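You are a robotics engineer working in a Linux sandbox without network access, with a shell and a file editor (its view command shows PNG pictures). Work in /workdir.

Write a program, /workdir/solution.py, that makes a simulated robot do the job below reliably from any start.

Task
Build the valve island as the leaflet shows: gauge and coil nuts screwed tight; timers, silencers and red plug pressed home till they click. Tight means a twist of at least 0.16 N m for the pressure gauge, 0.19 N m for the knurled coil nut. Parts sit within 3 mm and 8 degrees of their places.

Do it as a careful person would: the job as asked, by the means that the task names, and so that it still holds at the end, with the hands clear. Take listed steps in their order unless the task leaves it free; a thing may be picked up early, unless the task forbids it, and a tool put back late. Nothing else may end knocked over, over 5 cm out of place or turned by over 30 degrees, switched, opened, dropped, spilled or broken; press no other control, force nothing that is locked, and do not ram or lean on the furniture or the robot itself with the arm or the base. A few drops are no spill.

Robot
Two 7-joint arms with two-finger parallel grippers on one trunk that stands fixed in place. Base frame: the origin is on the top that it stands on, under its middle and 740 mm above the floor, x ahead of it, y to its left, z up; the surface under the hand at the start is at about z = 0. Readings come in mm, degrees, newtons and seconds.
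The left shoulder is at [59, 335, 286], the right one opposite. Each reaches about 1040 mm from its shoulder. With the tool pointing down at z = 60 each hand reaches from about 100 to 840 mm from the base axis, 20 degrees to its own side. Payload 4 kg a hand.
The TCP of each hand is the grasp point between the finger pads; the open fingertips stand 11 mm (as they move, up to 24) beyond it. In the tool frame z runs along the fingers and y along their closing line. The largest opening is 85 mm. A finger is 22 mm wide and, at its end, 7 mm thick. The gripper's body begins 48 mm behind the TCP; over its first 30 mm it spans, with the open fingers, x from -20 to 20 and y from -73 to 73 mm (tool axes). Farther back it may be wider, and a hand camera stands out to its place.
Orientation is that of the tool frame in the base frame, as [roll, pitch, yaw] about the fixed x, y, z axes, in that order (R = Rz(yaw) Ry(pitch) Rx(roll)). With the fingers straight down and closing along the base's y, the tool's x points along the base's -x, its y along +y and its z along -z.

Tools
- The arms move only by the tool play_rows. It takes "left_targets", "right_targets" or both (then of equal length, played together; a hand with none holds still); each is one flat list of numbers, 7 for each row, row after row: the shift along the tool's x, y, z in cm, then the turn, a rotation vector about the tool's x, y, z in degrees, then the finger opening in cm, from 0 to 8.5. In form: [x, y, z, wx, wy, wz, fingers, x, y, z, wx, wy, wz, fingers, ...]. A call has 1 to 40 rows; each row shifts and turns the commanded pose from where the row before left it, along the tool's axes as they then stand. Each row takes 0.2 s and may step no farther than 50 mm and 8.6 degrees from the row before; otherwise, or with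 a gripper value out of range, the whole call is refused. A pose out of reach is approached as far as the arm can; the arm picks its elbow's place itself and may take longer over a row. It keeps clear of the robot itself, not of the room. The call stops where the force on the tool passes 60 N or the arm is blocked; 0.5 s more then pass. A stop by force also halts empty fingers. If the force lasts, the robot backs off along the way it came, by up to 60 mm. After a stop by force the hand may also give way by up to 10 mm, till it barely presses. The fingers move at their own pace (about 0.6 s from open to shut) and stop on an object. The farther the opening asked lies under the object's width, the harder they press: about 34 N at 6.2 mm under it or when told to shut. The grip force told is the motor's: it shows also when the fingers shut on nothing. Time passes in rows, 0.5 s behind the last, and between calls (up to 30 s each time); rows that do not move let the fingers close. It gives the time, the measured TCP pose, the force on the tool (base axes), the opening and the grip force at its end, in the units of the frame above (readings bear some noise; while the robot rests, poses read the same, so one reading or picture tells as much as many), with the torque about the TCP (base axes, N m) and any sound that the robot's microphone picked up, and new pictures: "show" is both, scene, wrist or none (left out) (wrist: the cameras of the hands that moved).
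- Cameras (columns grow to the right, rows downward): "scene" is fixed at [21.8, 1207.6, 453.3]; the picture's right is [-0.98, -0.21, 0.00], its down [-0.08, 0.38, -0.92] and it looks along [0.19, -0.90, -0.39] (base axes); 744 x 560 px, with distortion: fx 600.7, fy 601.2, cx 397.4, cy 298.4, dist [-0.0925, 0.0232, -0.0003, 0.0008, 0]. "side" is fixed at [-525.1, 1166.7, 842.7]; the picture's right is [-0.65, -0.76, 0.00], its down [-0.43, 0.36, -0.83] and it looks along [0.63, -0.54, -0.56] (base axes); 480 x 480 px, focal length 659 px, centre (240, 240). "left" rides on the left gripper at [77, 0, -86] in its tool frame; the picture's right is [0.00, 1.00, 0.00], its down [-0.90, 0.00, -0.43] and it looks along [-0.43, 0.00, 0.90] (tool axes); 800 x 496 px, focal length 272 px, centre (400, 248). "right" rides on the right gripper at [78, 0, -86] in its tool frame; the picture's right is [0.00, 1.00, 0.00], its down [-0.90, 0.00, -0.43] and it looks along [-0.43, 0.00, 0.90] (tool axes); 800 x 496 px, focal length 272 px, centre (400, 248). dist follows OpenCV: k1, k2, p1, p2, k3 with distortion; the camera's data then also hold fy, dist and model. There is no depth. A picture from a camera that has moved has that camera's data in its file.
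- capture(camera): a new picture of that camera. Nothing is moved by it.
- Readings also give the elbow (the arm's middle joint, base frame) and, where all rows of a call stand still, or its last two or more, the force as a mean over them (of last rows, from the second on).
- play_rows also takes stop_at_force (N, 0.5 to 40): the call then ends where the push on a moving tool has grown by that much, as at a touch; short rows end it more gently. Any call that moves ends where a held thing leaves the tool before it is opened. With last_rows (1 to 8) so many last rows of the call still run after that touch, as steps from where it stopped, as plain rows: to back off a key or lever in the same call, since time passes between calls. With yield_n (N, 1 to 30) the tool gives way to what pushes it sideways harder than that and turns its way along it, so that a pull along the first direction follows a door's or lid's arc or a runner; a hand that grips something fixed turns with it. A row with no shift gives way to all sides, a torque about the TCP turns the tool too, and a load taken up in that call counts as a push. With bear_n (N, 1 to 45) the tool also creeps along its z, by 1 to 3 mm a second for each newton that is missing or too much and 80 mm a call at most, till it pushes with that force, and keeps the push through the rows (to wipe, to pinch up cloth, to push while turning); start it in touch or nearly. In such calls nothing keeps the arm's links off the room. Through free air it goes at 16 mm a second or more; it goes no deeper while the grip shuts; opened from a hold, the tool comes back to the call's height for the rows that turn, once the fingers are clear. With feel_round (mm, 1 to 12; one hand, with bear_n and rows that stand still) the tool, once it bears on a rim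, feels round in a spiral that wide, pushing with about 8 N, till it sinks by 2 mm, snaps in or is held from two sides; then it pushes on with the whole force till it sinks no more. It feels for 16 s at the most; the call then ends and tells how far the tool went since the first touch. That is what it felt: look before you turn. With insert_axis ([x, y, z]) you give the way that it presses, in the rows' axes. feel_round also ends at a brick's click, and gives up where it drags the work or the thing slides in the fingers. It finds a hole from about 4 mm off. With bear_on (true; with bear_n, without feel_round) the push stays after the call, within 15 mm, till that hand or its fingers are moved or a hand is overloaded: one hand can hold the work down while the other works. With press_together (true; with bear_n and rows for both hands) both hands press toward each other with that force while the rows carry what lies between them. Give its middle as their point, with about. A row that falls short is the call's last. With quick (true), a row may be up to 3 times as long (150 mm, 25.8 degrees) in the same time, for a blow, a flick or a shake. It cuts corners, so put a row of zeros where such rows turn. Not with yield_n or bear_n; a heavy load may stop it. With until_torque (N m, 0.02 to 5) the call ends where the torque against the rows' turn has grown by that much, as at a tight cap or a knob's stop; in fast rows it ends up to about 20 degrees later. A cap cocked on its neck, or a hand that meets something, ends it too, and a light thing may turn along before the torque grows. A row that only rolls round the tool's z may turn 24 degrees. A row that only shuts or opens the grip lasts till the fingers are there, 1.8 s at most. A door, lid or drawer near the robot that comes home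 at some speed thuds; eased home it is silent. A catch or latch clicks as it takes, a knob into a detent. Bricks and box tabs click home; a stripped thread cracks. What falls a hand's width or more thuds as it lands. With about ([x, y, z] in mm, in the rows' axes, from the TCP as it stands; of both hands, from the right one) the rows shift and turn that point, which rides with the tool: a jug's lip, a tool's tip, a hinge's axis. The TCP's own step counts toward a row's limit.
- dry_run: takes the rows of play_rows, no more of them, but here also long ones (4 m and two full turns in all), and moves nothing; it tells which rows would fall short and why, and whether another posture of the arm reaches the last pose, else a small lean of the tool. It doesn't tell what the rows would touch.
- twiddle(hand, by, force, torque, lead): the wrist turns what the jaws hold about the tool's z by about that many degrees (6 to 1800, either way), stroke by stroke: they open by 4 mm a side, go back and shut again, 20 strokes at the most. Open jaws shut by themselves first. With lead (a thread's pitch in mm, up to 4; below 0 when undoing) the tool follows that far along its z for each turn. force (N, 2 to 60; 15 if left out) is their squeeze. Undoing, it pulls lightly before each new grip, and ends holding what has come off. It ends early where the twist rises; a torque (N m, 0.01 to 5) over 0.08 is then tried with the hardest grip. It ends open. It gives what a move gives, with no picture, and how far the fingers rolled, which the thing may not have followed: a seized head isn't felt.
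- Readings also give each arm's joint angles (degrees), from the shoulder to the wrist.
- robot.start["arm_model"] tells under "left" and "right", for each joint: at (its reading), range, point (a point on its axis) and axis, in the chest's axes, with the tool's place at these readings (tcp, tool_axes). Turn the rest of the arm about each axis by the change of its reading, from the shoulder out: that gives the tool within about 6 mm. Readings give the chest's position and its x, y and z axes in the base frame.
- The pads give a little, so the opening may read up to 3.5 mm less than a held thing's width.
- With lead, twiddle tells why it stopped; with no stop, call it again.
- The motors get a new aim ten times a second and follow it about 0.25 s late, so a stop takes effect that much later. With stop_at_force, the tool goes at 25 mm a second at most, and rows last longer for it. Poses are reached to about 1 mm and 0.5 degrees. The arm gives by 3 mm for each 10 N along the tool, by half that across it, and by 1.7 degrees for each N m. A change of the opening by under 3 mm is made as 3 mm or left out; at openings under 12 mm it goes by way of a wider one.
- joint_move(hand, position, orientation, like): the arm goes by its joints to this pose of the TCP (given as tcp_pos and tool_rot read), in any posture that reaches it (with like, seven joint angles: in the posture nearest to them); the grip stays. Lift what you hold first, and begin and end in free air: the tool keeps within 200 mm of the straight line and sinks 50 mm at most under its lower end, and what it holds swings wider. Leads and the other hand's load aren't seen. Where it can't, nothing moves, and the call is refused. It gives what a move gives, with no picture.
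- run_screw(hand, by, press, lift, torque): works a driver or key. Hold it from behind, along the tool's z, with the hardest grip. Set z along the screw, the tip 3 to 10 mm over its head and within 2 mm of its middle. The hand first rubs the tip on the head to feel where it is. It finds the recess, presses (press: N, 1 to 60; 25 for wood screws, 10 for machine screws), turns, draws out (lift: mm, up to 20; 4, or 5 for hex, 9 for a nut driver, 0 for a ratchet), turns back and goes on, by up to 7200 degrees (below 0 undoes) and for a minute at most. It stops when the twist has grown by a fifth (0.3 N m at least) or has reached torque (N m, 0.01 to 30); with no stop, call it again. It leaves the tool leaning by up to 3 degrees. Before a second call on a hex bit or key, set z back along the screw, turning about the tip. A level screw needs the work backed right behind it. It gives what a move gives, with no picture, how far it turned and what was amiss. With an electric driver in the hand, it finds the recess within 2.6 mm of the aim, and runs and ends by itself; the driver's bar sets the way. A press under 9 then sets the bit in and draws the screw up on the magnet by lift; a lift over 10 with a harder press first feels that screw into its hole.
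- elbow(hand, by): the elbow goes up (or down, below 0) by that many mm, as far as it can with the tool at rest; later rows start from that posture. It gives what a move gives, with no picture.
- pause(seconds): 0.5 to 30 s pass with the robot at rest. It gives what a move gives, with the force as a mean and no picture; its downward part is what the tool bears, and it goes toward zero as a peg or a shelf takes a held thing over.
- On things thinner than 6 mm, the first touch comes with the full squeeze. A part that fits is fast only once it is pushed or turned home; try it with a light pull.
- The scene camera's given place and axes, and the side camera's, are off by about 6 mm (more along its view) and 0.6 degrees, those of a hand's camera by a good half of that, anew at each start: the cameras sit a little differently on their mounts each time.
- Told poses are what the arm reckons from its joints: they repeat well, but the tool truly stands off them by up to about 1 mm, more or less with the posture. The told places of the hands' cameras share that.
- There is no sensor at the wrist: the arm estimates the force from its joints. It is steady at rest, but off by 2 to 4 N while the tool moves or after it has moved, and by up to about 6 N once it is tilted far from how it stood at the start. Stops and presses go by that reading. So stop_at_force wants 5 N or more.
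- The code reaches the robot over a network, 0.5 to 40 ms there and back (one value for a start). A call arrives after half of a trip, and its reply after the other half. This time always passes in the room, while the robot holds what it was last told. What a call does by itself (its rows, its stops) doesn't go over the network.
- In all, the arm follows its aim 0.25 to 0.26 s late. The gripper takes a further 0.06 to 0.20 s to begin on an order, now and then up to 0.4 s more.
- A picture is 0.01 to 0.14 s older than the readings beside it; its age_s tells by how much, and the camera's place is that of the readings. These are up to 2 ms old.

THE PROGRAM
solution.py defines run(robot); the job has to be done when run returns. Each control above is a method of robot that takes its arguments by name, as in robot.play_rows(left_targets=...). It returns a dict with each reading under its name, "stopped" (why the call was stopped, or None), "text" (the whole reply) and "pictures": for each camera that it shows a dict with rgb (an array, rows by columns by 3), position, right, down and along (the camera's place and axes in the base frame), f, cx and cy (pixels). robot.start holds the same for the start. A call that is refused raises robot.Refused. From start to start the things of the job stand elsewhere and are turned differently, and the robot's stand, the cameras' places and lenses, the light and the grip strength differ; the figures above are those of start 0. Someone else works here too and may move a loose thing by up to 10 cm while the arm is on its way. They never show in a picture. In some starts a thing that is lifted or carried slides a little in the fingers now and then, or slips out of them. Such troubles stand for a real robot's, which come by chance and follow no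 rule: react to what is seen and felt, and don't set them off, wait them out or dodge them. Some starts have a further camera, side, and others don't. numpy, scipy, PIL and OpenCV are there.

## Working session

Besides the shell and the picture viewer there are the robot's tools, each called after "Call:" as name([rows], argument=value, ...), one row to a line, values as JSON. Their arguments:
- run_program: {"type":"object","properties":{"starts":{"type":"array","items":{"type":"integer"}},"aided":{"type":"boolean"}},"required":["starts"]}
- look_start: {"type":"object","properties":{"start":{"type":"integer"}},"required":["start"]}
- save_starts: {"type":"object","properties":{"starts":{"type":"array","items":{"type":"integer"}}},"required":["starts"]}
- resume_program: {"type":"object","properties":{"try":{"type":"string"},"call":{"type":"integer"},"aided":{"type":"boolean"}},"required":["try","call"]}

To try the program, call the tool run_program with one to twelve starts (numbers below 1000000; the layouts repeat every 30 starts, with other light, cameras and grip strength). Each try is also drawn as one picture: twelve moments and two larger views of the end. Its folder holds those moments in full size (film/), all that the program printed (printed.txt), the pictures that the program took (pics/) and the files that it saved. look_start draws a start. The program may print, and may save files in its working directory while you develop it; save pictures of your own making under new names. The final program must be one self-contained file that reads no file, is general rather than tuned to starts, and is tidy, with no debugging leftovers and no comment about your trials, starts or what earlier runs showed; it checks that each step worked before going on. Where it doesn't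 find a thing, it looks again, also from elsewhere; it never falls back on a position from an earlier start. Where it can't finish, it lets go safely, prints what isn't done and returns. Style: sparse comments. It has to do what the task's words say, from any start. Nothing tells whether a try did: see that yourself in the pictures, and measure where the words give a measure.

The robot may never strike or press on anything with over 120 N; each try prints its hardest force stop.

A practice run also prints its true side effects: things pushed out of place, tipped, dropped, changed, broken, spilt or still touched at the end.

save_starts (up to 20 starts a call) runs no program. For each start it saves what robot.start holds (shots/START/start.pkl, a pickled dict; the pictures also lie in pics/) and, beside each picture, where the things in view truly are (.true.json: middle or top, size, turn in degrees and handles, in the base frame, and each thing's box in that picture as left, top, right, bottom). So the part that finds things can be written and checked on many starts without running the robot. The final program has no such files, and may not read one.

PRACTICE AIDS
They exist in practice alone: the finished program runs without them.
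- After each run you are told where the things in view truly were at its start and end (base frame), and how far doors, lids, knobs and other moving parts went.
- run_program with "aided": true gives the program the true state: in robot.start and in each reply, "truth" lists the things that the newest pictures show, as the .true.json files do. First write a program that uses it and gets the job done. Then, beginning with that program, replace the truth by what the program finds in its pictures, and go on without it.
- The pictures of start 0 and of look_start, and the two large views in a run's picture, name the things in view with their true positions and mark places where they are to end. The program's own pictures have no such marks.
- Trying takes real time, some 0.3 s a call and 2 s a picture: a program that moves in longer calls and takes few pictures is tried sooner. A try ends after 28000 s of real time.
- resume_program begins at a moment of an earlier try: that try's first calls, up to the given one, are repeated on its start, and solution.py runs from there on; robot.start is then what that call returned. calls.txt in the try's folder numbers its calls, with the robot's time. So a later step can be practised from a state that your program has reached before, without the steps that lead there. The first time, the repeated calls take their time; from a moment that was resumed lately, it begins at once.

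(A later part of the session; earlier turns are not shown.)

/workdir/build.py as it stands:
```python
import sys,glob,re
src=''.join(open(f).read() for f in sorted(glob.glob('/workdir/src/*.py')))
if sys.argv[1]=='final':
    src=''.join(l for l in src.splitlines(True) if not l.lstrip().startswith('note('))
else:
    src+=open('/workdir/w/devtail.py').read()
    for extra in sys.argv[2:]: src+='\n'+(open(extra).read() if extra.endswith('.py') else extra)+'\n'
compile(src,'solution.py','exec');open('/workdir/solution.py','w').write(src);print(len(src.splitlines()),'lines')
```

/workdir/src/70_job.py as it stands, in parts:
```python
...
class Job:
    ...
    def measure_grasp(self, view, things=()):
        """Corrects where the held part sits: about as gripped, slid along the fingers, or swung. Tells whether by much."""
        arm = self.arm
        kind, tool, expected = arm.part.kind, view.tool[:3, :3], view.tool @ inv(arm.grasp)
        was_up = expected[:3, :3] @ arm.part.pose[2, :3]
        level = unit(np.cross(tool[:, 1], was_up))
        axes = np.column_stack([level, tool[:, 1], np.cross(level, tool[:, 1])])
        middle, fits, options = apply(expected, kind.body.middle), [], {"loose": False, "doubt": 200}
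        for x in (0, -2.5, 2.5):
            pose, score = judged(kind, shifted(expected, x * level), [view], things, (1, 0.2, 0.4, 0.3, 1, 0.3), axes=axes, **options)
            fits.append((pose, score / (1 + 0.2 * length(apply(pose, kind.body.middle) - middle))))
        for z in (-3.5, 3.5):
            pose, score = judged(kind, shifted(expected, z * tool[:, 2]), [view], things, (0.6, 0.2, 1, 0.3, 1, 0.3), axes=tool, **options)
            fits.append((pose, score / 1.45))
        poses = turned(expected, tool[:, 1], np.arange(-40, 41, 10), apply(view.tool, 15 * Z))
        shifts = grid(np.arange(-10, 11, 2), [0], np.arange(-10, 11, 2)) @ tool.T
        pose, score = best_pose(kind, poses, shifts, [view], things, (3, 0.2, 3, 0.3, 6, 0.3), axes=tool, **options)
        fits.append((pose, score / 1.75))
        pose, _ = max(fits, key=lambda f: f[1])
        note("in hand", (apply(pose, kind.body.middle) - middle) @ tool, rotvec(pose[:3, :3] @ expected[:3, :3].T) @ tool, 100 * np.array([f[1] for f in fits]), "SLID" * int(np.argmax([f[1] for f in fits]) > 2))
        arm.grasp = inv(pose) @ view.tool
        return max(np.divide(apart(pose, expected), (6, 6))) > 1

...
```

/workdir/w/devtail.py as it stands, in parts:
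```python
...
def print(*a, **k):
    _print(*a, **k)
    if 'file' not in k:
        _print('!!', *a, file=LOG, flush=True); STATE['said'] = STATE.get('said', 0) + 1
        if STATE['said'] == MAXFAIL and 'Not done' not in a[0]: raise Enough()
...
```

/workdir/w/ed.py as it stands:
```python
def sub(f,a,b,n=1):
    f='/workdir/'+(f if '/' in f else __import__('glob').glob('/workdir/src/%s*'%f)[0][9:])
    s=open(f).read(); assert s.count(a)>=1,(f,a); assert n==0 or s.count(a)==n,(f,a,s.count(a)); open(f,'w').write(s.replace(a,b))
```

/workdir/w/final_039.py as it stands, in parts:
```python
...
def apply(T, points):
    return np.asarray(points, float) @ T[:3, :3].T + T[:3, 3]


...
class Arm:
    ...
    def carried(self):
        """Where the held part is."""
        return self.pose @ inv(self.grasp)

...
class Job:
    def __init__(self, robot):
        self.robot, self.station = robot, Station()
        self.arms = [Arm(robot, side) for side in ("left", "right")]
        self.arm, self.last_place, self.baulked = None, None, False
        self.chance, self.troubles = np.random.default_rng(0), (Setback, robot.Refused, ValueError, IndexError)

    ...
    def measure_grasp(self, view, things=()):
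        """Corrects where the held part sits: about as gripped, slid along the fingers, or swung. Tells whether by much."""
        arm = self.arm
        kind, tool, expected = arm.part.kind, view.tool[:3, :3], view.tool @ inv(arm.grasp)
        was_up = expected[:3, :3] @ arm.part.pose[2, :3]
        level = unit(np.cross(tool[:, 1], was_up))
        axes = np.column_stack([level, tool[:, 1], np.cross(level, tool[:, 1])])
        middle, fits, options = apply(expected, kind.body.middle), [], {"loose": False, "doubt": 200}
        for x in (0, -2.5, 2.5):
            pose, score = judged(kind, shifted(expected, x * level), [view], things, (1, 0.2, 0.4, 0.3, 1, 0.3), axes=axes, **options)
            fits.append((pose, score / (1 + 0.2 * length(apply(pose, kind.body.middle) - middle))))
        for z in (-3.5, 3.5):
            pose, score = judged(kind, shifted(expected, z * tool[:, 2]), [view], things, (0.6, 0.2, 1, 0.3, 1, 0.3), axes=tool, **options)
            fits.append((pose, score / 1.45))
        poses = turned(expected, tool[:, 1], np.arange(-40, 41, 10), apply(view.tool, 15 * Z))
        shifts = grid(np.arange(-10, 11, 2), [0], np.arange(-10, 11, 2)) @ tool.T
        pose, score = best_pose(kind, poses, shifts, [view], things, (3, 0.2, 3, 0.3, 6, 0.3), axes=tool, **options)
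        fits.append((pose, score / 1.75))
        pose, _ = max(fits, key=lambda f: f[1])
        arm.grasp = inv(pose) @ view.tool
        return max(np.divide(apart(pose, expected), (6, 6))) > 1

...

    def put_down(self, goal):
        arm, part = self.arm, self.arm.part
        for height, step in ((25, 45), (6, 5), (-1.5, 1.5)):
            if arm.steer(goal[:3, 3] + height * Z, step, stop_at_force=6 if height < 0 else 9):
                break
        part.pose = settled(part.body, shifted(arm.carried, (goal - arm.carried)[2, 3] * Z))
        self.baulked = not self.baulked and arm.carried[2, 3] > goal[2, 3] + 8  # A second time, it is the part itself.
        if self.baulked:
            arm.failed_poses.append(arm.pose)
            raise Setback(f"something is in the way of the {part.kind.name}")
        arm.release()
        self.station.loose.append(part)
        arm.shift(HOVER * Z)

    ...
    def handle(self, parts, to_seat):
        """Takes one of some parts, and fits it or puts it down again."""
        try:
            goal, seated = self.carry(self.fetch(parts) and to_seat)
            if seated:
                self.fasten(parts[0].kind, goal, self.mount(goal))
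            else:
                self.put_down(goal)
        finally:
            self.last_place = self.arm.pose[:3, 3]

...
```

```bash
cd /workdir && for r in 133 253 313; do grep -v '^     ' runs/042_start$r/log.txt | grep -B6 -A0 "met something" | grep -v '^trouble' | cut -c1-250; echo; done
```

```text
confirm silencer [0.11,1.38,-0.02] 0.17 0.50 BLIND
   . 42 t156 r n1 [140.4,300.4,67.1] e [-0.5,0.0,-0.5] 0.3 F [0.1,1.3,-0.6] Tz 0.05 w 55.10 q [72,58,0,63,-25,63,-77]
   . 43 t158 r n6 [140.9,300.0,40.1] e [-0.0,-0.4,0.5] 0.3 F [2.5,1.5,-0.4] Tz 0.39 w 55.10 q [72,60,0,64,-26,60,-76]
   . 44 t159 r n2 [140.9,301.4,31.8] e [-0.0,1.0,1.2] 0.5 F [-0.1,1.8,1.6] Tz 0.22 w 55.10 q [72,60,0,64,-26,59,-76]
   . 45 t160 r n2 [140.8,301.3,28.9] e [-0.1,0.9,3.3] 1.4 F [-1.3,3.1,5.8] Tz 0.33 w 55.10 q [73,60,1,64,-25,58,-76]
!! Trying again: the silencer can't be reached: the fingers met something.
--
local base [0.11,0.16,0.84] 0.40
  rests 0:0.45 0:0.45 1:0.02
confirm silencer [0.18,-0.07,0.01] 0.32 0.45 BLIND
   . 63 t226 r n1 [136.4,301.2,68.8] e [-0.3,1.0,-0.6] 0.4 F [0.7,0.8,-1.3] Tz 0.14 w 55.10 q [68,58,-2,65,-32,62,-71]
   . 64 t228 r n6 [137.1,300.4,48.1] e [0.4,0.2,6.7] 1.0 F [0.1,0.8,-0.3] Tz -0.12 w 55.10 q [68,60,-2,66,-32,60,-70] STOP the force on the tool changed by as 
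!! Trying again: the silencer can't be reached: the fingers met something.
--
local base [-0.57,-0.05,0.34] 0.12
  rests 0:0.46 0:0.46 1:0.02
confirm silencer [-0.11,-0.76,0.02] 0.42 0.46 BLIND
   . 76 t278 r n1 [133.5,302.0,72.5] e [-1.0,1.0,0.0] 0.3 F [1.5,1.1,-0.5] Tz 0.20 w 55.10 q [67,61,-6,58,-27,68,-70]
   . 77 t280 r n6 [134.6,301.0,48.6] e [0.1,-0.0,4.1] 0.2 F [1.6,0.5,-0.1] Tz -0.02 w 55.10 q [67,63,-6,59,-27,66,-69] STOP the force on the tool changed by as 
!! Trying again: the silencer can't be reached: the fingers met something.

confirm silencer [0.05,0.18,0.02] 0.07 0.47 BLIND
   . 42 t127 r n1 [140.3,301.9,71.6] e [0.6,0.2,1.0] 0.5 F [2.0,0.0,0.4] Tz 0.10 w 55.10 q [81,60,22,59,-44,73,-63]
   . 43 t129 r n6 [139.6,301.7,42.4] e [-0.1,-0.0,-0.2] 0.5 F [1.1,0.3,-0.4] Tz 0.27 w 55.10 q [81,62,21,60,-44,70,-61]
   . 44 t130 r n2 [139.5,302.0,33.1] e [-0.2,0.3,-0.5] 0.5 F [2.0,0.4,0.1] Tz 0.23 w 55.10 q [81,63,21,60,-44,69,-61]
   . 45 t130 r n1 [138.9,302.6,31.2] e [-0.8,0.9,2.6] 0.5 F [1.4,0.2,3.4] Tz 0.18 w 55.10 q [81,63,21,60,-44,69,-61]
!! Trying again: the silencer can't be reached: the fingers met something.
--
confirm silencer [-0.26,0.09,-0.0] 0.09 0.55 BLIND
   . 57 t178 r n1 [140.6,301.4,70.6] e [-0.4,0.4,0.3] 0.4 F [1.8,0.6,-0.3] Tz 0.24 w 55.10 q [80,58,19,63,-42,68,-68]
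   . 58 t179 r n6 [141.2,300.5,42.3] e [0.2,-0.5,-0.0] 0.4 F [3.6,-1.0,-0.3] Tz 0.26 w 55.10 q [80,60,18,64,-42,66,-67]
   . 59 t180 r n2 [140.3,301.1,33.4] e [-0.7,0.1,0.1] 0.3 F [1.5,0.0,0.8] Tz 0.14 w 55.10 q [80,61,18,64,-43,65,-67]
   . 60 t181 r n2 [140.8,301.5,31.6] e [-0.2,0.5,3.3] 0.6 F [0.2,-0.3,5.0] Tz 0.11 w 55.10 q [81,61,18,64,-42,64,-67]
!! Trying again: the silencer can't be reached: the fingers met something.

confirm silencer [0.03,0.39,-0.02] 0.19 0.54 BLIND
   . 44 t149 r n1 [141.8,301.8,70.6] e [0.5,0.2,0.0] 0.6 F [0.0,0.1,-0.3] Tz 0.16 w 55.10 q [86,60,33,63,-53,74,-63]
   . 45 t151 r n6 [141.1,301.5,42.3] e [-0.2,-0.1,-0.3] 0.5 F [0.8,0.7,-0.6] Tz 0.24 w 55.10 q [86,62,32,64,-54,71,-62]
   . 46 t152 r n2 [141.0,301.4,33.5] e [-0.3,-0.2,-0.1] 0.6 F [1.0,1.3,-1.6] Tz 0.31 w 55.10 q [86,63,32,64,-54,70,-61]
   . 47 t153 r n1 [140.4,301.9,32.1] e [-0.9,0.3,3.5] 0.7 F [-1.6,1.2,-0.4] Tz 0.11 w 55.10 q [86,63,32,64,-54,70,-62] STOP the force on the tool changed by as 
!! Trying again: the silencer can't be reached: the fingers met something.
```

```bash
cd /workdir && for r in 253 433; do grep -v '^     ' runs/042_start$r/log.txt | grep -B12 -A22 "slipped in" | grep -v '^trouble' | cut -c1-230; echo; done
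```

```text
   . 73 t232 r n6 [139.8,301.6,44.1] e [0.3,0.0,-0.2] 0.0 F [1.2,-0.5,0.7] Tz 0.17 w 55.10 q [76,61,8,59,-32,67,-68]
   . 74 t233 r n2 [140.0,301.8,35.5] e [0.5,0.2,0.2] 0.0 F [2.6,-0.5,0.9] Tz 0.21 w 55.10 q [76,62,8,59,-32,66,-67]
   . 75 t234 r n2 [139.5,301.3,31.4] e [0.0,-0.3,1.1] 0.3 F [2.4,-1.2,2.6] Tz 0.12 w 55.10 q [76,62,8,60,-32,65,-67]
   . 76 t236 r n1 [139.0,301.6,31.0] e [-0.5,0.0,0.7] 0.4 F [2.7,-0.3,3.1] Tz 0.18 w 50.80 q [76,62,8,60,-32,65,-67]
put False <[260.1, 50.0, 7.8] z[1.0, -0.0, 0.0] x[-0.0, 0.0, 1.0]> cost 57.50 <[284.5, 54.8, 30.7] z[0.05, 0.12, -0.99] x[-0.11, -0.99, -0.12]> [59.0,38.0,114.0,4.0,20.0,152.0]
   . 77 t242 r n18 [284.0,53.9,75.4] e [-0.5,-0.9,-0.3] 0.3 F [2.4,0.4,-0.5] Tz 0.06 w 50.80 q [82,36,33,114,-38,34,-120]
view 30 <[284.0, 53.9, 75.4] z[0.04, 0.12, -0.99] x[-0.11, -0.99, -0.12]> [0.04,-0.06,-0.04] [-1.44,0.16,0.43]
   truth in hand [0.19,-0.09,0.55] 88.00 90
in hand [0.21,0.41,-0.22] [-0.03,0.14,0.2] [17.45,16.31,17.87,13.76,13.56,11.12] 
   . 79 t243 r n1 [284.6,54.4,75.0] e [0.1,-0.4,-0.7] 0.4 F [1.7,0.5,-1.0] Tz 0.05 w 50.80 q [82,36,33,113,-38,35,-120]
   . 80 t245 r n1 [287.2,55.3,66.3] e [2.1,0.3,10.9] 0.2 F [3.5,-1.5,6.9] Tz -0.01 w 9.30 q [81,37,32,114,-40,33,-118] STOP the held thing left the tool; the co
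!! Trying again: the silencer slipped in the fingers.
put False <[260.1, 50.0, 7.8] z[1.0, -0.0, 0.0] x[-0.0, 0.0, 1.0]> cost 57.51 <[284.9, 55.0, 30.6] z[0.05, 0.12, -0.99] x[-0.11, -0.99, -0.13]> [59.0,38.0,114.0,4.0,20.0,152.0]
   . 81 t248 r n5 [282.7,54.6,72.3] e [-2.2,-0.4,-3.3] 0.4 F [2.1,0.1,-0.8] Tz 0.07 w 8.10 q [82,36,33,114,-39,34,-119]
view 31 <[282.7, 54.6, 72.3] z[0.04, 0.12, -0.99] x[-0.11, -0.99, -0.12]> [0.06,-0.03,-0.01] [-1.44,-0.14,0.31]
   truth in hand [2.89,4.44,-18.54] -12.00 172
in hand [-12.73,-0.0,-8.06] [0.0,-20.08,-0.0] [0.0,0.0,0.0,0.0,0.0,0.61] SLID
put False <[260.1, 50.0, 7.8] z[1.0, -0.0, 0.0] x[-0.0, 0.0, 1.0]> cost 237.29 <[284.4, 44.6, 21.5] z[0.01, 0.04, -1.0] x[-0.12, -0.99, -0.04]> [59.0,41.0,110.0,2.0,27.0,154.0]
   . 83 t252 r n5 [284.7,44.6,66.6] e [0.3,0.0,0.1] 0.3 F [1.4,-1.3,0.1] Tz 0.06 w 8.10 q [82,38,35,110,-35,41,-122]
view 32 <[284.7, 44.6, 66.6] z[0.0, 0.04, -1.0] x[-0.11, -0.99, -0.04]> [0.09,-0.02,-0.02] [-1.48,0.48,0.18]
   truth in hand [0.33,-9.09,-26.91] -12.00 177
in hand [-9.52,0.0,-13.2] [-0.0,-29.98,0.0] [0.0,0.0,0.0,0.0,0.0,0.16] SLID
put False <[334.4, 0.6, 7.8] z[0.0, 1.0, 0.0] x[-0.0, -0.0, 1.0]> cost 247.50 <[344.5, 24.1, 18.1] z[0.68, -0.05, -0.73] x[0.73, -0.11, 0.68]> [79.0,50.0,120.0,-86.0,43.0,168.0]
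   . 85 t259 r n17 [344.3,23.6,62.7] e [-0.2,-0.5,-0.4] 0.4 F [0.5,-0.6,-1.7] Tz -0.07 w 7.50 q [103,48,36,121,56,21,-140]
view 33 <[344.3, 23.6, 62.7] z[0.68, -0.06, -0.73] x[0.72, -0.11, 0.68]> [0.18,-0.02,0.03] [-2.7,-0.79,-0.69]
   truth in hand [42.77,-3.46,-14.34] 74.00 132
in hand [0.0,0.0,0.0] [0.0,0.0,0.0] [0.0,0.0,0.0,0.0,0.0,0.0] 
   . 87 t260 r n1 [344.4,23.8,63.2] e [-0.1,-0.3,0.1] 0.3 F [0.4,0.5,-1.1] Tz -0.18 w 7.50 q [103,48,35,121,56,21,-140]
   . 88 t261 r n1 [344.3,24.7,43.6] e [-0.3,0.7,0.5] 0.4 F [-0.2,0.0,2.1] Tz -0.07 w 7.50 q [105,52,38,121,57,17,-143]
   . 89 t262 r n4 [345.3,23.5,25.3] e [0.9,-0.6,1.2] 0.4 F [0.9,-1.0,5.1] Tz 0.11 w 7.50 q [103,55,36,121,64,16,-152]
   . 90 t263 r n6 [345.0,23.4,25.4] e [0.6,-0.7,8.8] 0.5 F [1.4,-0.8,-0.9] Tz 0.04 w 7.50 q [103,54,35,121,66,17,-153] STOP the force on the tool changed by as 
   . 91 t264 r n1 [344.9,23.6,25.6] e [-0.1,0.2,0.2] 0.4 F [1.6,1.1,-1.3] Tz -0.11 w 14.50 q [103,54,35,121,66,17,-153]
   . 92 t265 r n2 [344.9,22.6,80.5] e [-0.1,-0.8,0.1] 0.6 F [-0.6,-1.3,-1.8] Tz -0.10 w 14.50 q [100,44,30,121,61,25,-142]
== checkpoint 92 fitted 0 cpu 194

local base [-0.44,-0.14,0.38] 0.67
local base [0.33,0.15,0.27] 0.48
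  rests 0:0.58 0:0.58 1:0.08
confirm silencer [-0.61,-0.22,0.01] 0.03 0.58 BLIND
   . 42 t156 r n1 [140.4,301.9,72.1] e [0.7,0.1,-0.6] 0.2 F [-0.9,-0.1,0.3] Tz -0.15 w 54.00 q [80,59,18,59,-39,72,-65]
   . 43 t157 r n6 [139.6,302.8,45.0] e [-0.1,1.0,0.3] 0.2 F [-0.3,0.2,0.1] Tz 0.04 w 54.30 q [79,62,17,59,-39,69,-64]
   . 44 t158 r n2 [139.4,301.3,35.6] e [-0.3,-0.5,-0.1] 0.2 F [-2.6,-0.5,-0.2] Tz 0.13 w 54.00 q [79,62,17,60,-39,68,-63]
   . 45 t159 r n1 [139.6,301.9,31.5] e [-0.1,0.1,0.8] 0.4 F [-2.9,-0.2,2.1] Tz 0.03 w 54.00 q [80,62,16,60,-39,68,-63]
   . 46 t161 r n1 [140.0,302.4,31.6] e [0.3,0.6,0.9] 0.4 F [-1.9,1.1,4.4] Tz 0.18 w 50.40 q [79,62,17,60,-39,68,-64]
put False <[310.0, -24.2, 7.8] z[0.0, 1.0, 0.0] x[-0.0, -0.0, 1.0]> cost 58.96 <[305.7, 0.2, 31.0] z[-0.12, 0.05, -0.99] x[0.99, -0.11, -0.12]> [48.0,39.0,111.0,13.0,33.0,44.0]
   . 47 t167 r n14 [305.7,-0.8,73.9] e [0.0,-1.0,-2.1] 0.1 F [0.3,0.5,0.4] Tz 0.07 w 38.90 q [63,35,22,110,-29,44,-29] STOP the held thing left the tool; the co
!! Trying again: the silencer slipped in the fingers.
put False <[310.0, -24.2, 7.8] z[0.0, 1.0, 0.0] x[-0.0, -0.0, 1.0]> cost 58.96 <[305.7, 0.2, 31.0] z[-0.12, 0.05, -0.99] x[0.99, -0.11, -0.12]> [48.0,39.0,111.0,13.0,33.0,44.0]
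   . 48 t171 r n5 [305.4,-0.2,76.3] e [-0.3,-0.4,0.3] 0.1 F [-0.5,-1.1,0.8] Tz -0.05 w 0.00 q [63,35,22,110,-28,44,-30]
== checkpoint 48 fitted 0 cpu 103
   . 49 t174 r n8 [316.5,251.8,122.0] e [-0.3,0.6,-1.0] 0.1 F [0.3,-1.4,-0.3] Tz 0.11 w 0.00 q [92,53,37,68,-12,58,-65]
view 20 <[316.5, 251.8, 122.0] z[0.34, -0.0, -0.94] x[0.94, 0.0, 0.34]> [-0.12,-0.23,-0.04] [-1.41,-0.03,-0.08]
   . 51 t177 r n13 [266.5,-60.6,123.0] e [0.1,-0.2,0.3] 0.3 F [-0.7,0.6,-1.0] Tz 0.05 w 0.00 q [10,20,-34,135,-14,15,62]
view 21 <[266.5, -60.6, 123.0] z[0.0, 0.34, -0.94] x[-0.0, 0.94, 0.34]> [0.01,-0.17,-0.01] [-0.61,-1.23,-0.59]
   . 53 t181 r n16 [333.1,61.7,122.5] e [0.1,-0.4,-0.2] 0.4 F [0.5,0.0,0.6] Tz -0.08 w 0.00 q [27,57,-50,73,28,83,135]
view 22 <[333.1, 61.7, 122.5] z[-0.3, -0.17, -0.94] x[-0.81, -0.47, 0.35]> [-0.09,-0.03,0.0] [0.26,0.41,-0.3]
found silencer [310.09,29.88,24.39] <[310.0, 29.8, 48.7] z[0.0, 0.0, -1.0] x[-1.0, -0.0, -0.0]> 0.56
hemmed pressure gauge [119.12,119.52,18.3] 2.03 2.03
hemmed coil nut [287.27,252.19,7.03] 5.88 5.88
hemmed timer [287.6,112.09,15.21] 1.00 1.00
hemmed silencer [168.05,340.16,7.8] 16.92 17.76
hemmed red plug [173.76,94.43,6.5] 6.11 6.11
== checkpoint 54 fitted 0 cpu 149
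   . 55 t218 r n31 [352.5,-500.8,398.1] e [-1.9,-0.7,-1.9] 0.5 F [0.9,-1.1,0.1] Tz 0.08 w 0.00 q [-26,3,5,87,0,90,1]
!! Not done: 1 of 1, pressure gauge.
!! Not done: 3 of 3, coil.
!! Not done: 3 of 3, coil nut.
!! Not done: 3 of 3, timer.
!! Not done: 2 of 2, silencer.
```

```bash
cd /workdir && grep -H '^in hand' runs/03[5-9]*/log.txt runs/04*/log.txt | python -c "
import sys,re,numpy as np
rows=[]
for l in sys.stdin:
    g=re.findall(r'\[([^\]]*)\]',l); s=np.array(eval(g[2])); rows.append((s.max(),l.strip()))
rows.sort(); print(len(rows), np.percentile([r[0] for r in rows],[1,5,25,50,75]))
for r in rows[:25]: print(r[1][5:200])
"; grep -c BLIND runs/042*/log.txt; grep -h BLIND runs/042_start8*/log.txt
```

```text
720 [ 3.2719  7.01   12.615  15.57   17.935 ]
042_start253/log.txt:in hand [0.0,0.0,0.0] [0.0,0.0,0.0] [0.0,0.0,0.0,0.0,0.0,0.0]
042_start253/log.txt:in hand [-9.52,0.0,-13.2] [-0.0,-29.98,0.0] [0.0,0.0,0.0,0.0,0.0,0.16] SLID
042_start253/log.txt:in hand [-12.73,-0.0,-8.06] [0.0,-20.08,-0.0] [0.0,0.0,0.0,0.0,0.0,0.61] SLID
037_start64/log.txt:in hand [-0.79,0.04,-1.38] [0.03,0.37,-0.02] [1.75,0.0,1.76,1.56,0.16,1.47]
037_start68/log.txt:in hand [-12.89,0.07,-2.93] [0.02,-40.1,0.02] [1.24,0.59,0.54,0.78,0.69,1.77] SLID
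035_start61/log.txt:in hand [0.1,-0.19,-0.01] [-0.01,0.6,-0.0] [2.38,1.38,0.69,0.92,1.64,1.99]
037_start104/log.txt:in hand [-0.86,0.04,6.87] [0.02,9.67,0.02] [2.81,1.94,2.62,0.44,2.79,2.97] SLID
038_start73/log.txt:in hand [0.72,-0.01,-0.05] [-0.02,0.61,-0.01] [3.27,1.02,0.93,0.94,2.16,0.97]
037_start77/log.txt:in hand [0.47,0.08,-0.03] [0.01,0.25,0.0] [3.28,1.38,1.42,1.51,2.19,2.02]
038_start72/log.txt:in hand [-3.33,-0.11,7.81] [-0.04,-0.58,0.08] [3.42,3.4,0.89,0.95,2.89,3.46] SLID
038_start72/log.txt:in hand [0.01,0.03,-0.01] [-0.0,-0.14,0.0] [3.5,3.28,2.19,1.53,3.15,3.17]
037_start107/log.txt:in hand [0.58,0.12,0.04] [-0.02,0.92,-0.0] [3.6,3.64,0.96,1.44,2.59,1.72]
038_start83/log.txt:in hand [0.06,-0.0,0.09] [-0.01,0.89,-0.0] [3.66,1.26,1.22,1.8,2.43,1.91]
038_start82/log.txt:in hand [0.69,-0.02,-0.2] [-0.04,0.31,-0.01] [3.98,1.56,1.48,1.5,2.72,2.23]
037_start68/log.txt:in hand [-0.65,-0.05,-3.56] [0.0,0.23,0.0] [3.04,1.48,3.46,4.2,1.76,3.08] SLID
035_start49/log.txt:in hand [0.46,-0.21,-0.31] [-0.03,0.16,-0.01] [4.44,1.34,1.32,3.73,1.6,2.41]
038_start73/log.txt:in hand [0.29,0.12,0.43] [-0.02,0.09,0.01] [4.56,0.86,0.89,1.08,3.69,3.21]
037_start66/log.txt:in hand [0.35,0.05,0.38] [0.06,-0.06,-0.04] [4.86,4.5,0.48,0.33,3.34,2.54]
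035_start49/log.txt:in hand [0.2,-0.23,-0.13] [0.02,0.52,0.01] [4.95,1.58,0.9,3.77,3.16,3.07]
037_start111/log.txt:in hand [0.41,0.06,0.45] [-0.02,-0.6,0.02] [5.34,5.41,1.4,2.56,4.03,4.43]
042_start84/log.txt:in hand [-0.29,-0.1,0.27] [-0.01,0.75,-0.03] [5.69,5.43,5.59,2.53,5.4,5.56]
037_start64/log.txt:in hand [0.64,0.0,0.93] [0.1,0.18,-0.06] [5.98,5.68,0.98,1.35,5.05,4.18]
042_start85/log.txt:in hand [-1.21,0.06,8.95] [-0.03,17.27,-0.02] [5.02,3.92,4.76,3.64,2.53,6.03] SLID
038_start74/log.txt:in hand [-0.56,-0.09,0.63] [-0.01,0.01,-0.01] [6.1,4.09,5.59,2.92,5.7,6.09]
038_start72/log.txt:in hand [1.78,0.18,-5.22] [-0.05,32.59,0.08] [1.79,0.2,2.53,2.72,0.27,6.23] SLID
runs/042_start133/log.txt:3
runs/042_start253/log.txt:4
runs/042_start313/log.txt:3
runs/042_start373/log.txt:1
runs/042_start403/log.txt:1
runs/042_start433/log.txt:1
runs/042_start84/log.txt:0
runs/042_start85/log.txt:0
runs/042_start86/log.txt:0
runs/042_start87/log.txt:0
runs/042_start88/log.txt:0
runs/042_start89/log.txt:0
```

```bash
cd /workdir && python - <<'EOF'
exec(open('w/ed.py').read())
sub('70','''middle, fits, options = apply(expected, kind.body.middle), [], {''','''middle, fits, options = apply(expected, kind.body.middle), [(expected, 0.01)], {''')
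sub('70','''100 * np.array([f[1] for f in fits]), "SLID" * int(np.argmax([f[1] for f in fits]) > 2))''','''100 * np.array([f[1] for f in fits[1:]]), "SLID" * int(np.argmax([f[1] for f in fits]) > 3))''')
sub('70','''        self.arm, self.last_place, self.baulked = None, None, False
''','''        self.arm = self.last_place = None
''')
sub('70','''    def put_down(self, goal):
''','''    def put_down(self, goal, wary=False):
        """Lowers the held part till it touches and lets go; if wary, not where it touches too soon."""
''')
sub('70','''        self.baulked = not self.baulked and arm.carried[2, 3] > goal[2, 3] + 8  # A second time, it is the part itself.
        if self.baulked:
''','''        if wary and arm.carried[2, 3] > goal[2, 3] + 8:
''')
sub('70','''                self.put_down(goal)
''','''                self.put_down(goal, wary=True)
''')
EOF
python build.py final && cp solution.py w/final_043.py && cp -r src w/src_043 && python -m pyflakes solution.py; awk 'length>140' solution.py; grep -n "note(" solution.py; diff w/final_039.py solution.py
```

```text
1695 lines
411c411
< SURE, FAIR, FAINT = 0.5, 0.3, 0.2
---
> SURE, FAIR, FAINT, HINT = 0.5, 0.3, 0.2, 0.08
625c625,627
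<     """A pose with the small error in its height taken out, if it rests on the bench, the rack or the manifold."""
---
>     """A pose with the small errors in tilt and height taken out, if it rests on the bench, the rack or the manifold."""
>     if abs(pose[2, 2]) < 0.06:
>         pose = turned(pose, unit(np.cross(Z, pose[:3, 2])), np.degrees(pose[2, 2]), apply(pose, body.middle))
647,648c649,650
< def find_parts(kind, count, views, things, cells, visible, least, spare):
<     """The best finds for so many parts of a kind, with their scores; some spare places are tried too."""
---
> def find_parts(kind, count, views, things, cells, visible):
>     """What is found of a kind at so many likely places: parts with their scores, the best first."""
650c652
<     for place in np.vstack([likely_places(patch, views, cells, visible)[:count + spare] for patch in kind.patches]):
---
>     for place in np.vstack([likely_places(patch, views, cells, visible)[:count] for patch in kind.patches]):
664c666
<         if score > least and all(length(part.middle - other.middle) > 0.8 * kind.body.radius for other, _ in kept):
---
>         if all(length(part.middle - other.middle) > 0.8 * kind.body.radius for other, _ in kept):
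666c668
<     return kept[:count]
---
>     return kept
802c804
<             cost = cost + 50 * (far < 100) * (turn < 25)
---
>             cost = cost + 50 * (far < 100) * (1 * (turn < 25) + (turn < 4))
882,884c884,887
<             if self.part and self.reading("grip_width") < self.width - 7:
<                 name, self.part = self.part.kind.name, None
<                 raise Setback(f"the {name} slipped out of the fingers")
---
>             if self.part and self.reading("grip_width") < max(self.width - 7, 2):
>                 name, self.width = self.part.kind.name, round(self.reading("grip_width"))
>                 self.part = self.part if self.width > 3 else None
>                 raise Setback(f"the {name} slipped {'in' if self.part else 'out of'} the fingers")
940,941c943,944
<     spots = grid(np.linspace(-1, 1, 49) * (part.body.radius + 6), np.arange(2, points[:, 2].max() - 4, part.body.radius / 5))
<     turns = np.arange(0, 180, 15) if part.kind.round and abs(part.pose[2, 2]) > 0.7 else np.array([-7, 0, 7, 83, 90, 97])
---
>     spots = grid(np.linspace(-1, 1, 49) * (part.body.radius + 6), np.linspace(2, points[:, 2].max() - 4, 6))
>     turns = np.arange(0, 180, 15) if part.kind.round and abs(part.pose[2, 2]) > 0.7 else np.r_[-14:15:7, 83:98:7]
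1010c1013
<         spots = apply(self.base, grid(range(-200, 201, 25), range(-240, 141, 25), [0]))
---
>         spots = apply(self.base, grid(range(-200, 201, 25), range(-240, 141, 25), [0])) * [1, 1, 0]
1064a1068
>                 cost = cost + 60 * ramp(off_columns(tools), 10, 5)
1158a1163,1165
>     def has_room(self, part):
>         return all(thing.body.distance(apply(inv(thing.pose), part.middle[None]))[0] > 2 for thing in self.hiders())
> 
1160c1167
<         """Adds those missing parts that the pictures show with some least score."""
---
>         """Adds those missing parts that the pictures show with some least score; gives the best doubtful find of each kind."""
1162c1169
<         points = cells.reshape(-1, 3) + 10 * Z
---
>         points, doubtful = cells.reshape(-1, 3) + 10 * Z, {}
1166,1170c1173,1182
<             for part, _ in find_parts(kind, self.missing(kind), self.views, self.hiders(), cells, masks, least, spare):
<                 if all(thing.body.distance(apply(inv(thing.pose), part.middle[None]))[0] > 2 for thing in self.hiders()):
<                     self.loose.append(part)
<                     near = length(points - part.middle) < 150
<                     visible[:, near] &= ~np.array([part.hides(points[near], view.eye, 2) for view in self.views])
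---
>             for part, score in find_parts(kind, self.missing(kind) + spare, self.views, self.hiders(), cells, masks):
>                 if score < HINT or not self.missing(kind) or not self.has_room(part):
>                     continue
>                 if score < least:
>                     doubtful.setdefault(kind, part)
>                     break
>                 self.loose.append(part)
>                 near = length(points - part.middle) < 150
>                 visible[:, near] &= ~np.array([part.hides(points[near], view.eye, 2) for view in self.views])
>         return list(doubtful.values())
1185c1197
<         self.arm, self.last_place, self.baulked = None, None, False
---
>         self.arm = self.last_place = None
1242a1255,1263
>     def look_at(self, thing):
>         """A picture from where most of a thing shows; none if the hand doesn't get there."""
>         points, things = apply(thing.pose, thing.body.cloud), self.station.hiders()
>         with suppress(Setback):
>             poses = self.viewpoints([points.mean(0)], (170, 230))
>             seen = [View(self.arm.camera, pose, self.arm.opening).sees(points, things).mean() for pose in poses]
>             return self.look_from(poses[np.argsort(0.01 * self.arm.way_to(poses) - seen)[:1]])
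>         return []
> 
1244c1265
<         """Looks at the manifold from all round, to learn where it is and how the camera sits."""
---
>         """Looks at the manifold from all round, and past it, to learn where it is and how the camera sits."""
1251c1272,1273
<         if len(views) < 4:
---
>         views += self.survey(views)
>         if len(views) < 5:
1255c1277
<         slack = (10, 10, 0.3, 0.05, 0.05, 2) if first else (1, 1, 0.3, 0.02, 0.02, 0.1)
---
>         slack = (10, 10, 0.1, 0.05, 0.05, 2) if first else (1, 1, 0.1, 0.02, 0.02, 0.1)
1265,1266c1287,1288
<     def survey(self, count, near):
<         """Looks where the bench has been seen least, and most of all near a point if one is given."""
---
>     def survey(self, views, near=None):
>         """Three pictures of where some others show the bench least, and most of all near a point if one is given."""
1274c1296
<         need = np.exp(-2.0 * sum(map(sharpness, station.views), np.zeros(len(points))))
---
>         need = np.exp(-2.0 * sum(map(sharpness, views), np.zeros(len(points))))
1282c1304
<         for _ in range(count):
---
>         for _ in range(3):
1285c1307,1317
<         station.views = station.views[-8:] + self.look_from(poses[chosen])
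---
>         return self.look_from(poses[chosen])
> 
>     def inspect(self, part):
>         """Looks closely at a doubtful find, and takes it for true if it then shows well."""
>         station = self.station
>         for view in self.look_at(part):
>             pose, score = refit(part, view, station.hiders())
>             part.pose = settled(part.body, pose)
>             station.views.append(view)
>             if score > FAIR and station.has_room(part):
>                 station.loose.append(part)
1290c1322
<         for near, least, spare in ((self.last_place, FAIR, 3), (self.last_place, FAIR, 9), (None, FAIR, 14), (None, FAINT, 9)):
---
>         for attempt, (least, spare) in enumerate(((FAIR, 3), (FAIR, 9), (FAIR, 14), (FAINT, 9))):
1292,1293c1324,1327
<                 self.survey(3, near)
<                 station.detect(least, spare)
---
>                 station.views = station.views[-8:] + self.survey(station.views, self.last_place if attempt < 2 else None)
>                 for part in station.detect(least, spare):
>                     if attempt > 1 and part.kind in kinds:
>                         self.inspect(part)
1299,1304c1333,1348
<     def confirm(self, part):
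<         """Measures a loose part again from close by, and which side it rests on."""
<         view, kind = self.arm.look(), part.kind
<         pose, score = refit(part, view, self.station.hiders(but=part))
<         if score < FAINT:
<             self.station.views = [view]
---
>     def confirm(self, part, hover):
>         """Goes over a loose part, and measures again where it lies and on which side.
> 
>         One that hardly shows from there is looked at on the way; then the arm's own error over it is given, too.
>         """
>         station, arm, kind = self.station, self.arm, part.kind
>         points, things = apply(part.pose, kind.body.cloud), station.hiders(but=part)
>         views = self.look_at(part) if View(arm.camera, hover, arm.opening).sees(points, things).mean() < 0.35 else []
>         self.travel(hover)
>         views.append(arm.look())
>         errors = [station.base_in(view) @ inv(station.base) for view in views] if len(views) > 1 else [frame()]
>         pose, score = refit(part, views[0], things)
>         if score > FAINT:
>             part.pose = min(settled(kind.body, inv(errors[0]) @ pose) @ kind.twins, key=lambda twin: apart(twin, part.pose)[1])
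>         elif views[0].sees(points, things).mean() > 0.35:
>             station.views = views
1306c1350
<         part.pose = min(settled(kind.body, pose) @ kind.twins, key=lambda twin: apart(twin, part.pose)[1])
---
>         return errors[-1]
1315c1359
<         middle, fits, options = apply(expected, kind.body.middle), [], {"loose": False, "doubt": 200}
---
>         middle, fits, options = apply(expected, kind.body.middle), [(expected, 0.01)], {"loose": False, "doubt": 200}
1341,1344c1385
<                 points = apply(seat, kind.body.cloud)
<                 poses = self.viewpoints([points.mean(0)], (170, 230))
<                 seen = [View(self.arm.camera, pose, self.arm.opening).sees(points, station.hiders()).mean() for pose in poses]
<                 views += self.look_from(poses[np.argsort(0.01 * self.arm.way_to(poses) - seen)[:1]])
---
>                 views += self.look_at(Thing(kind.body, seat))
1360,1361c1401
<             self.travel(shifted(grip.tool, HOVER * Z))
<             self.confirm(part)
---
>             error = self.confirm(part, shifted(grip.tool, HOVER * Z))
1369a1410
>         tool = error @ tool
1405c1446,1447
<     def put_down(self, goal):
---
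>     def put_down(self, goal, wary=False):
>         """Lowers the held part till it touches and lets go; if wary, not where it touches too soon."""
1411,1412c1453
<         self.baulked = not self.baulked and arm.carried[2, 3] > goal[2, 3] + 8  # A second time, it is the part itself.
<         if self.baulked:
---
>         if wary and arm.carried[2, 3] > goal[2, 3] + 8:
1568c1609
<                 self.put_down(goal)
---
>                 self.put_down(goal, wary=True)
1597a1639,1640
>         if any(map(station.missing, ORDER)):
>             raise Setback("not every part has been seen")
1628c1671
<             self.persist(self.make_way, 9)
---
>             self.persist(self.make_way, 14)
python3.13: No module named pyflakes
```

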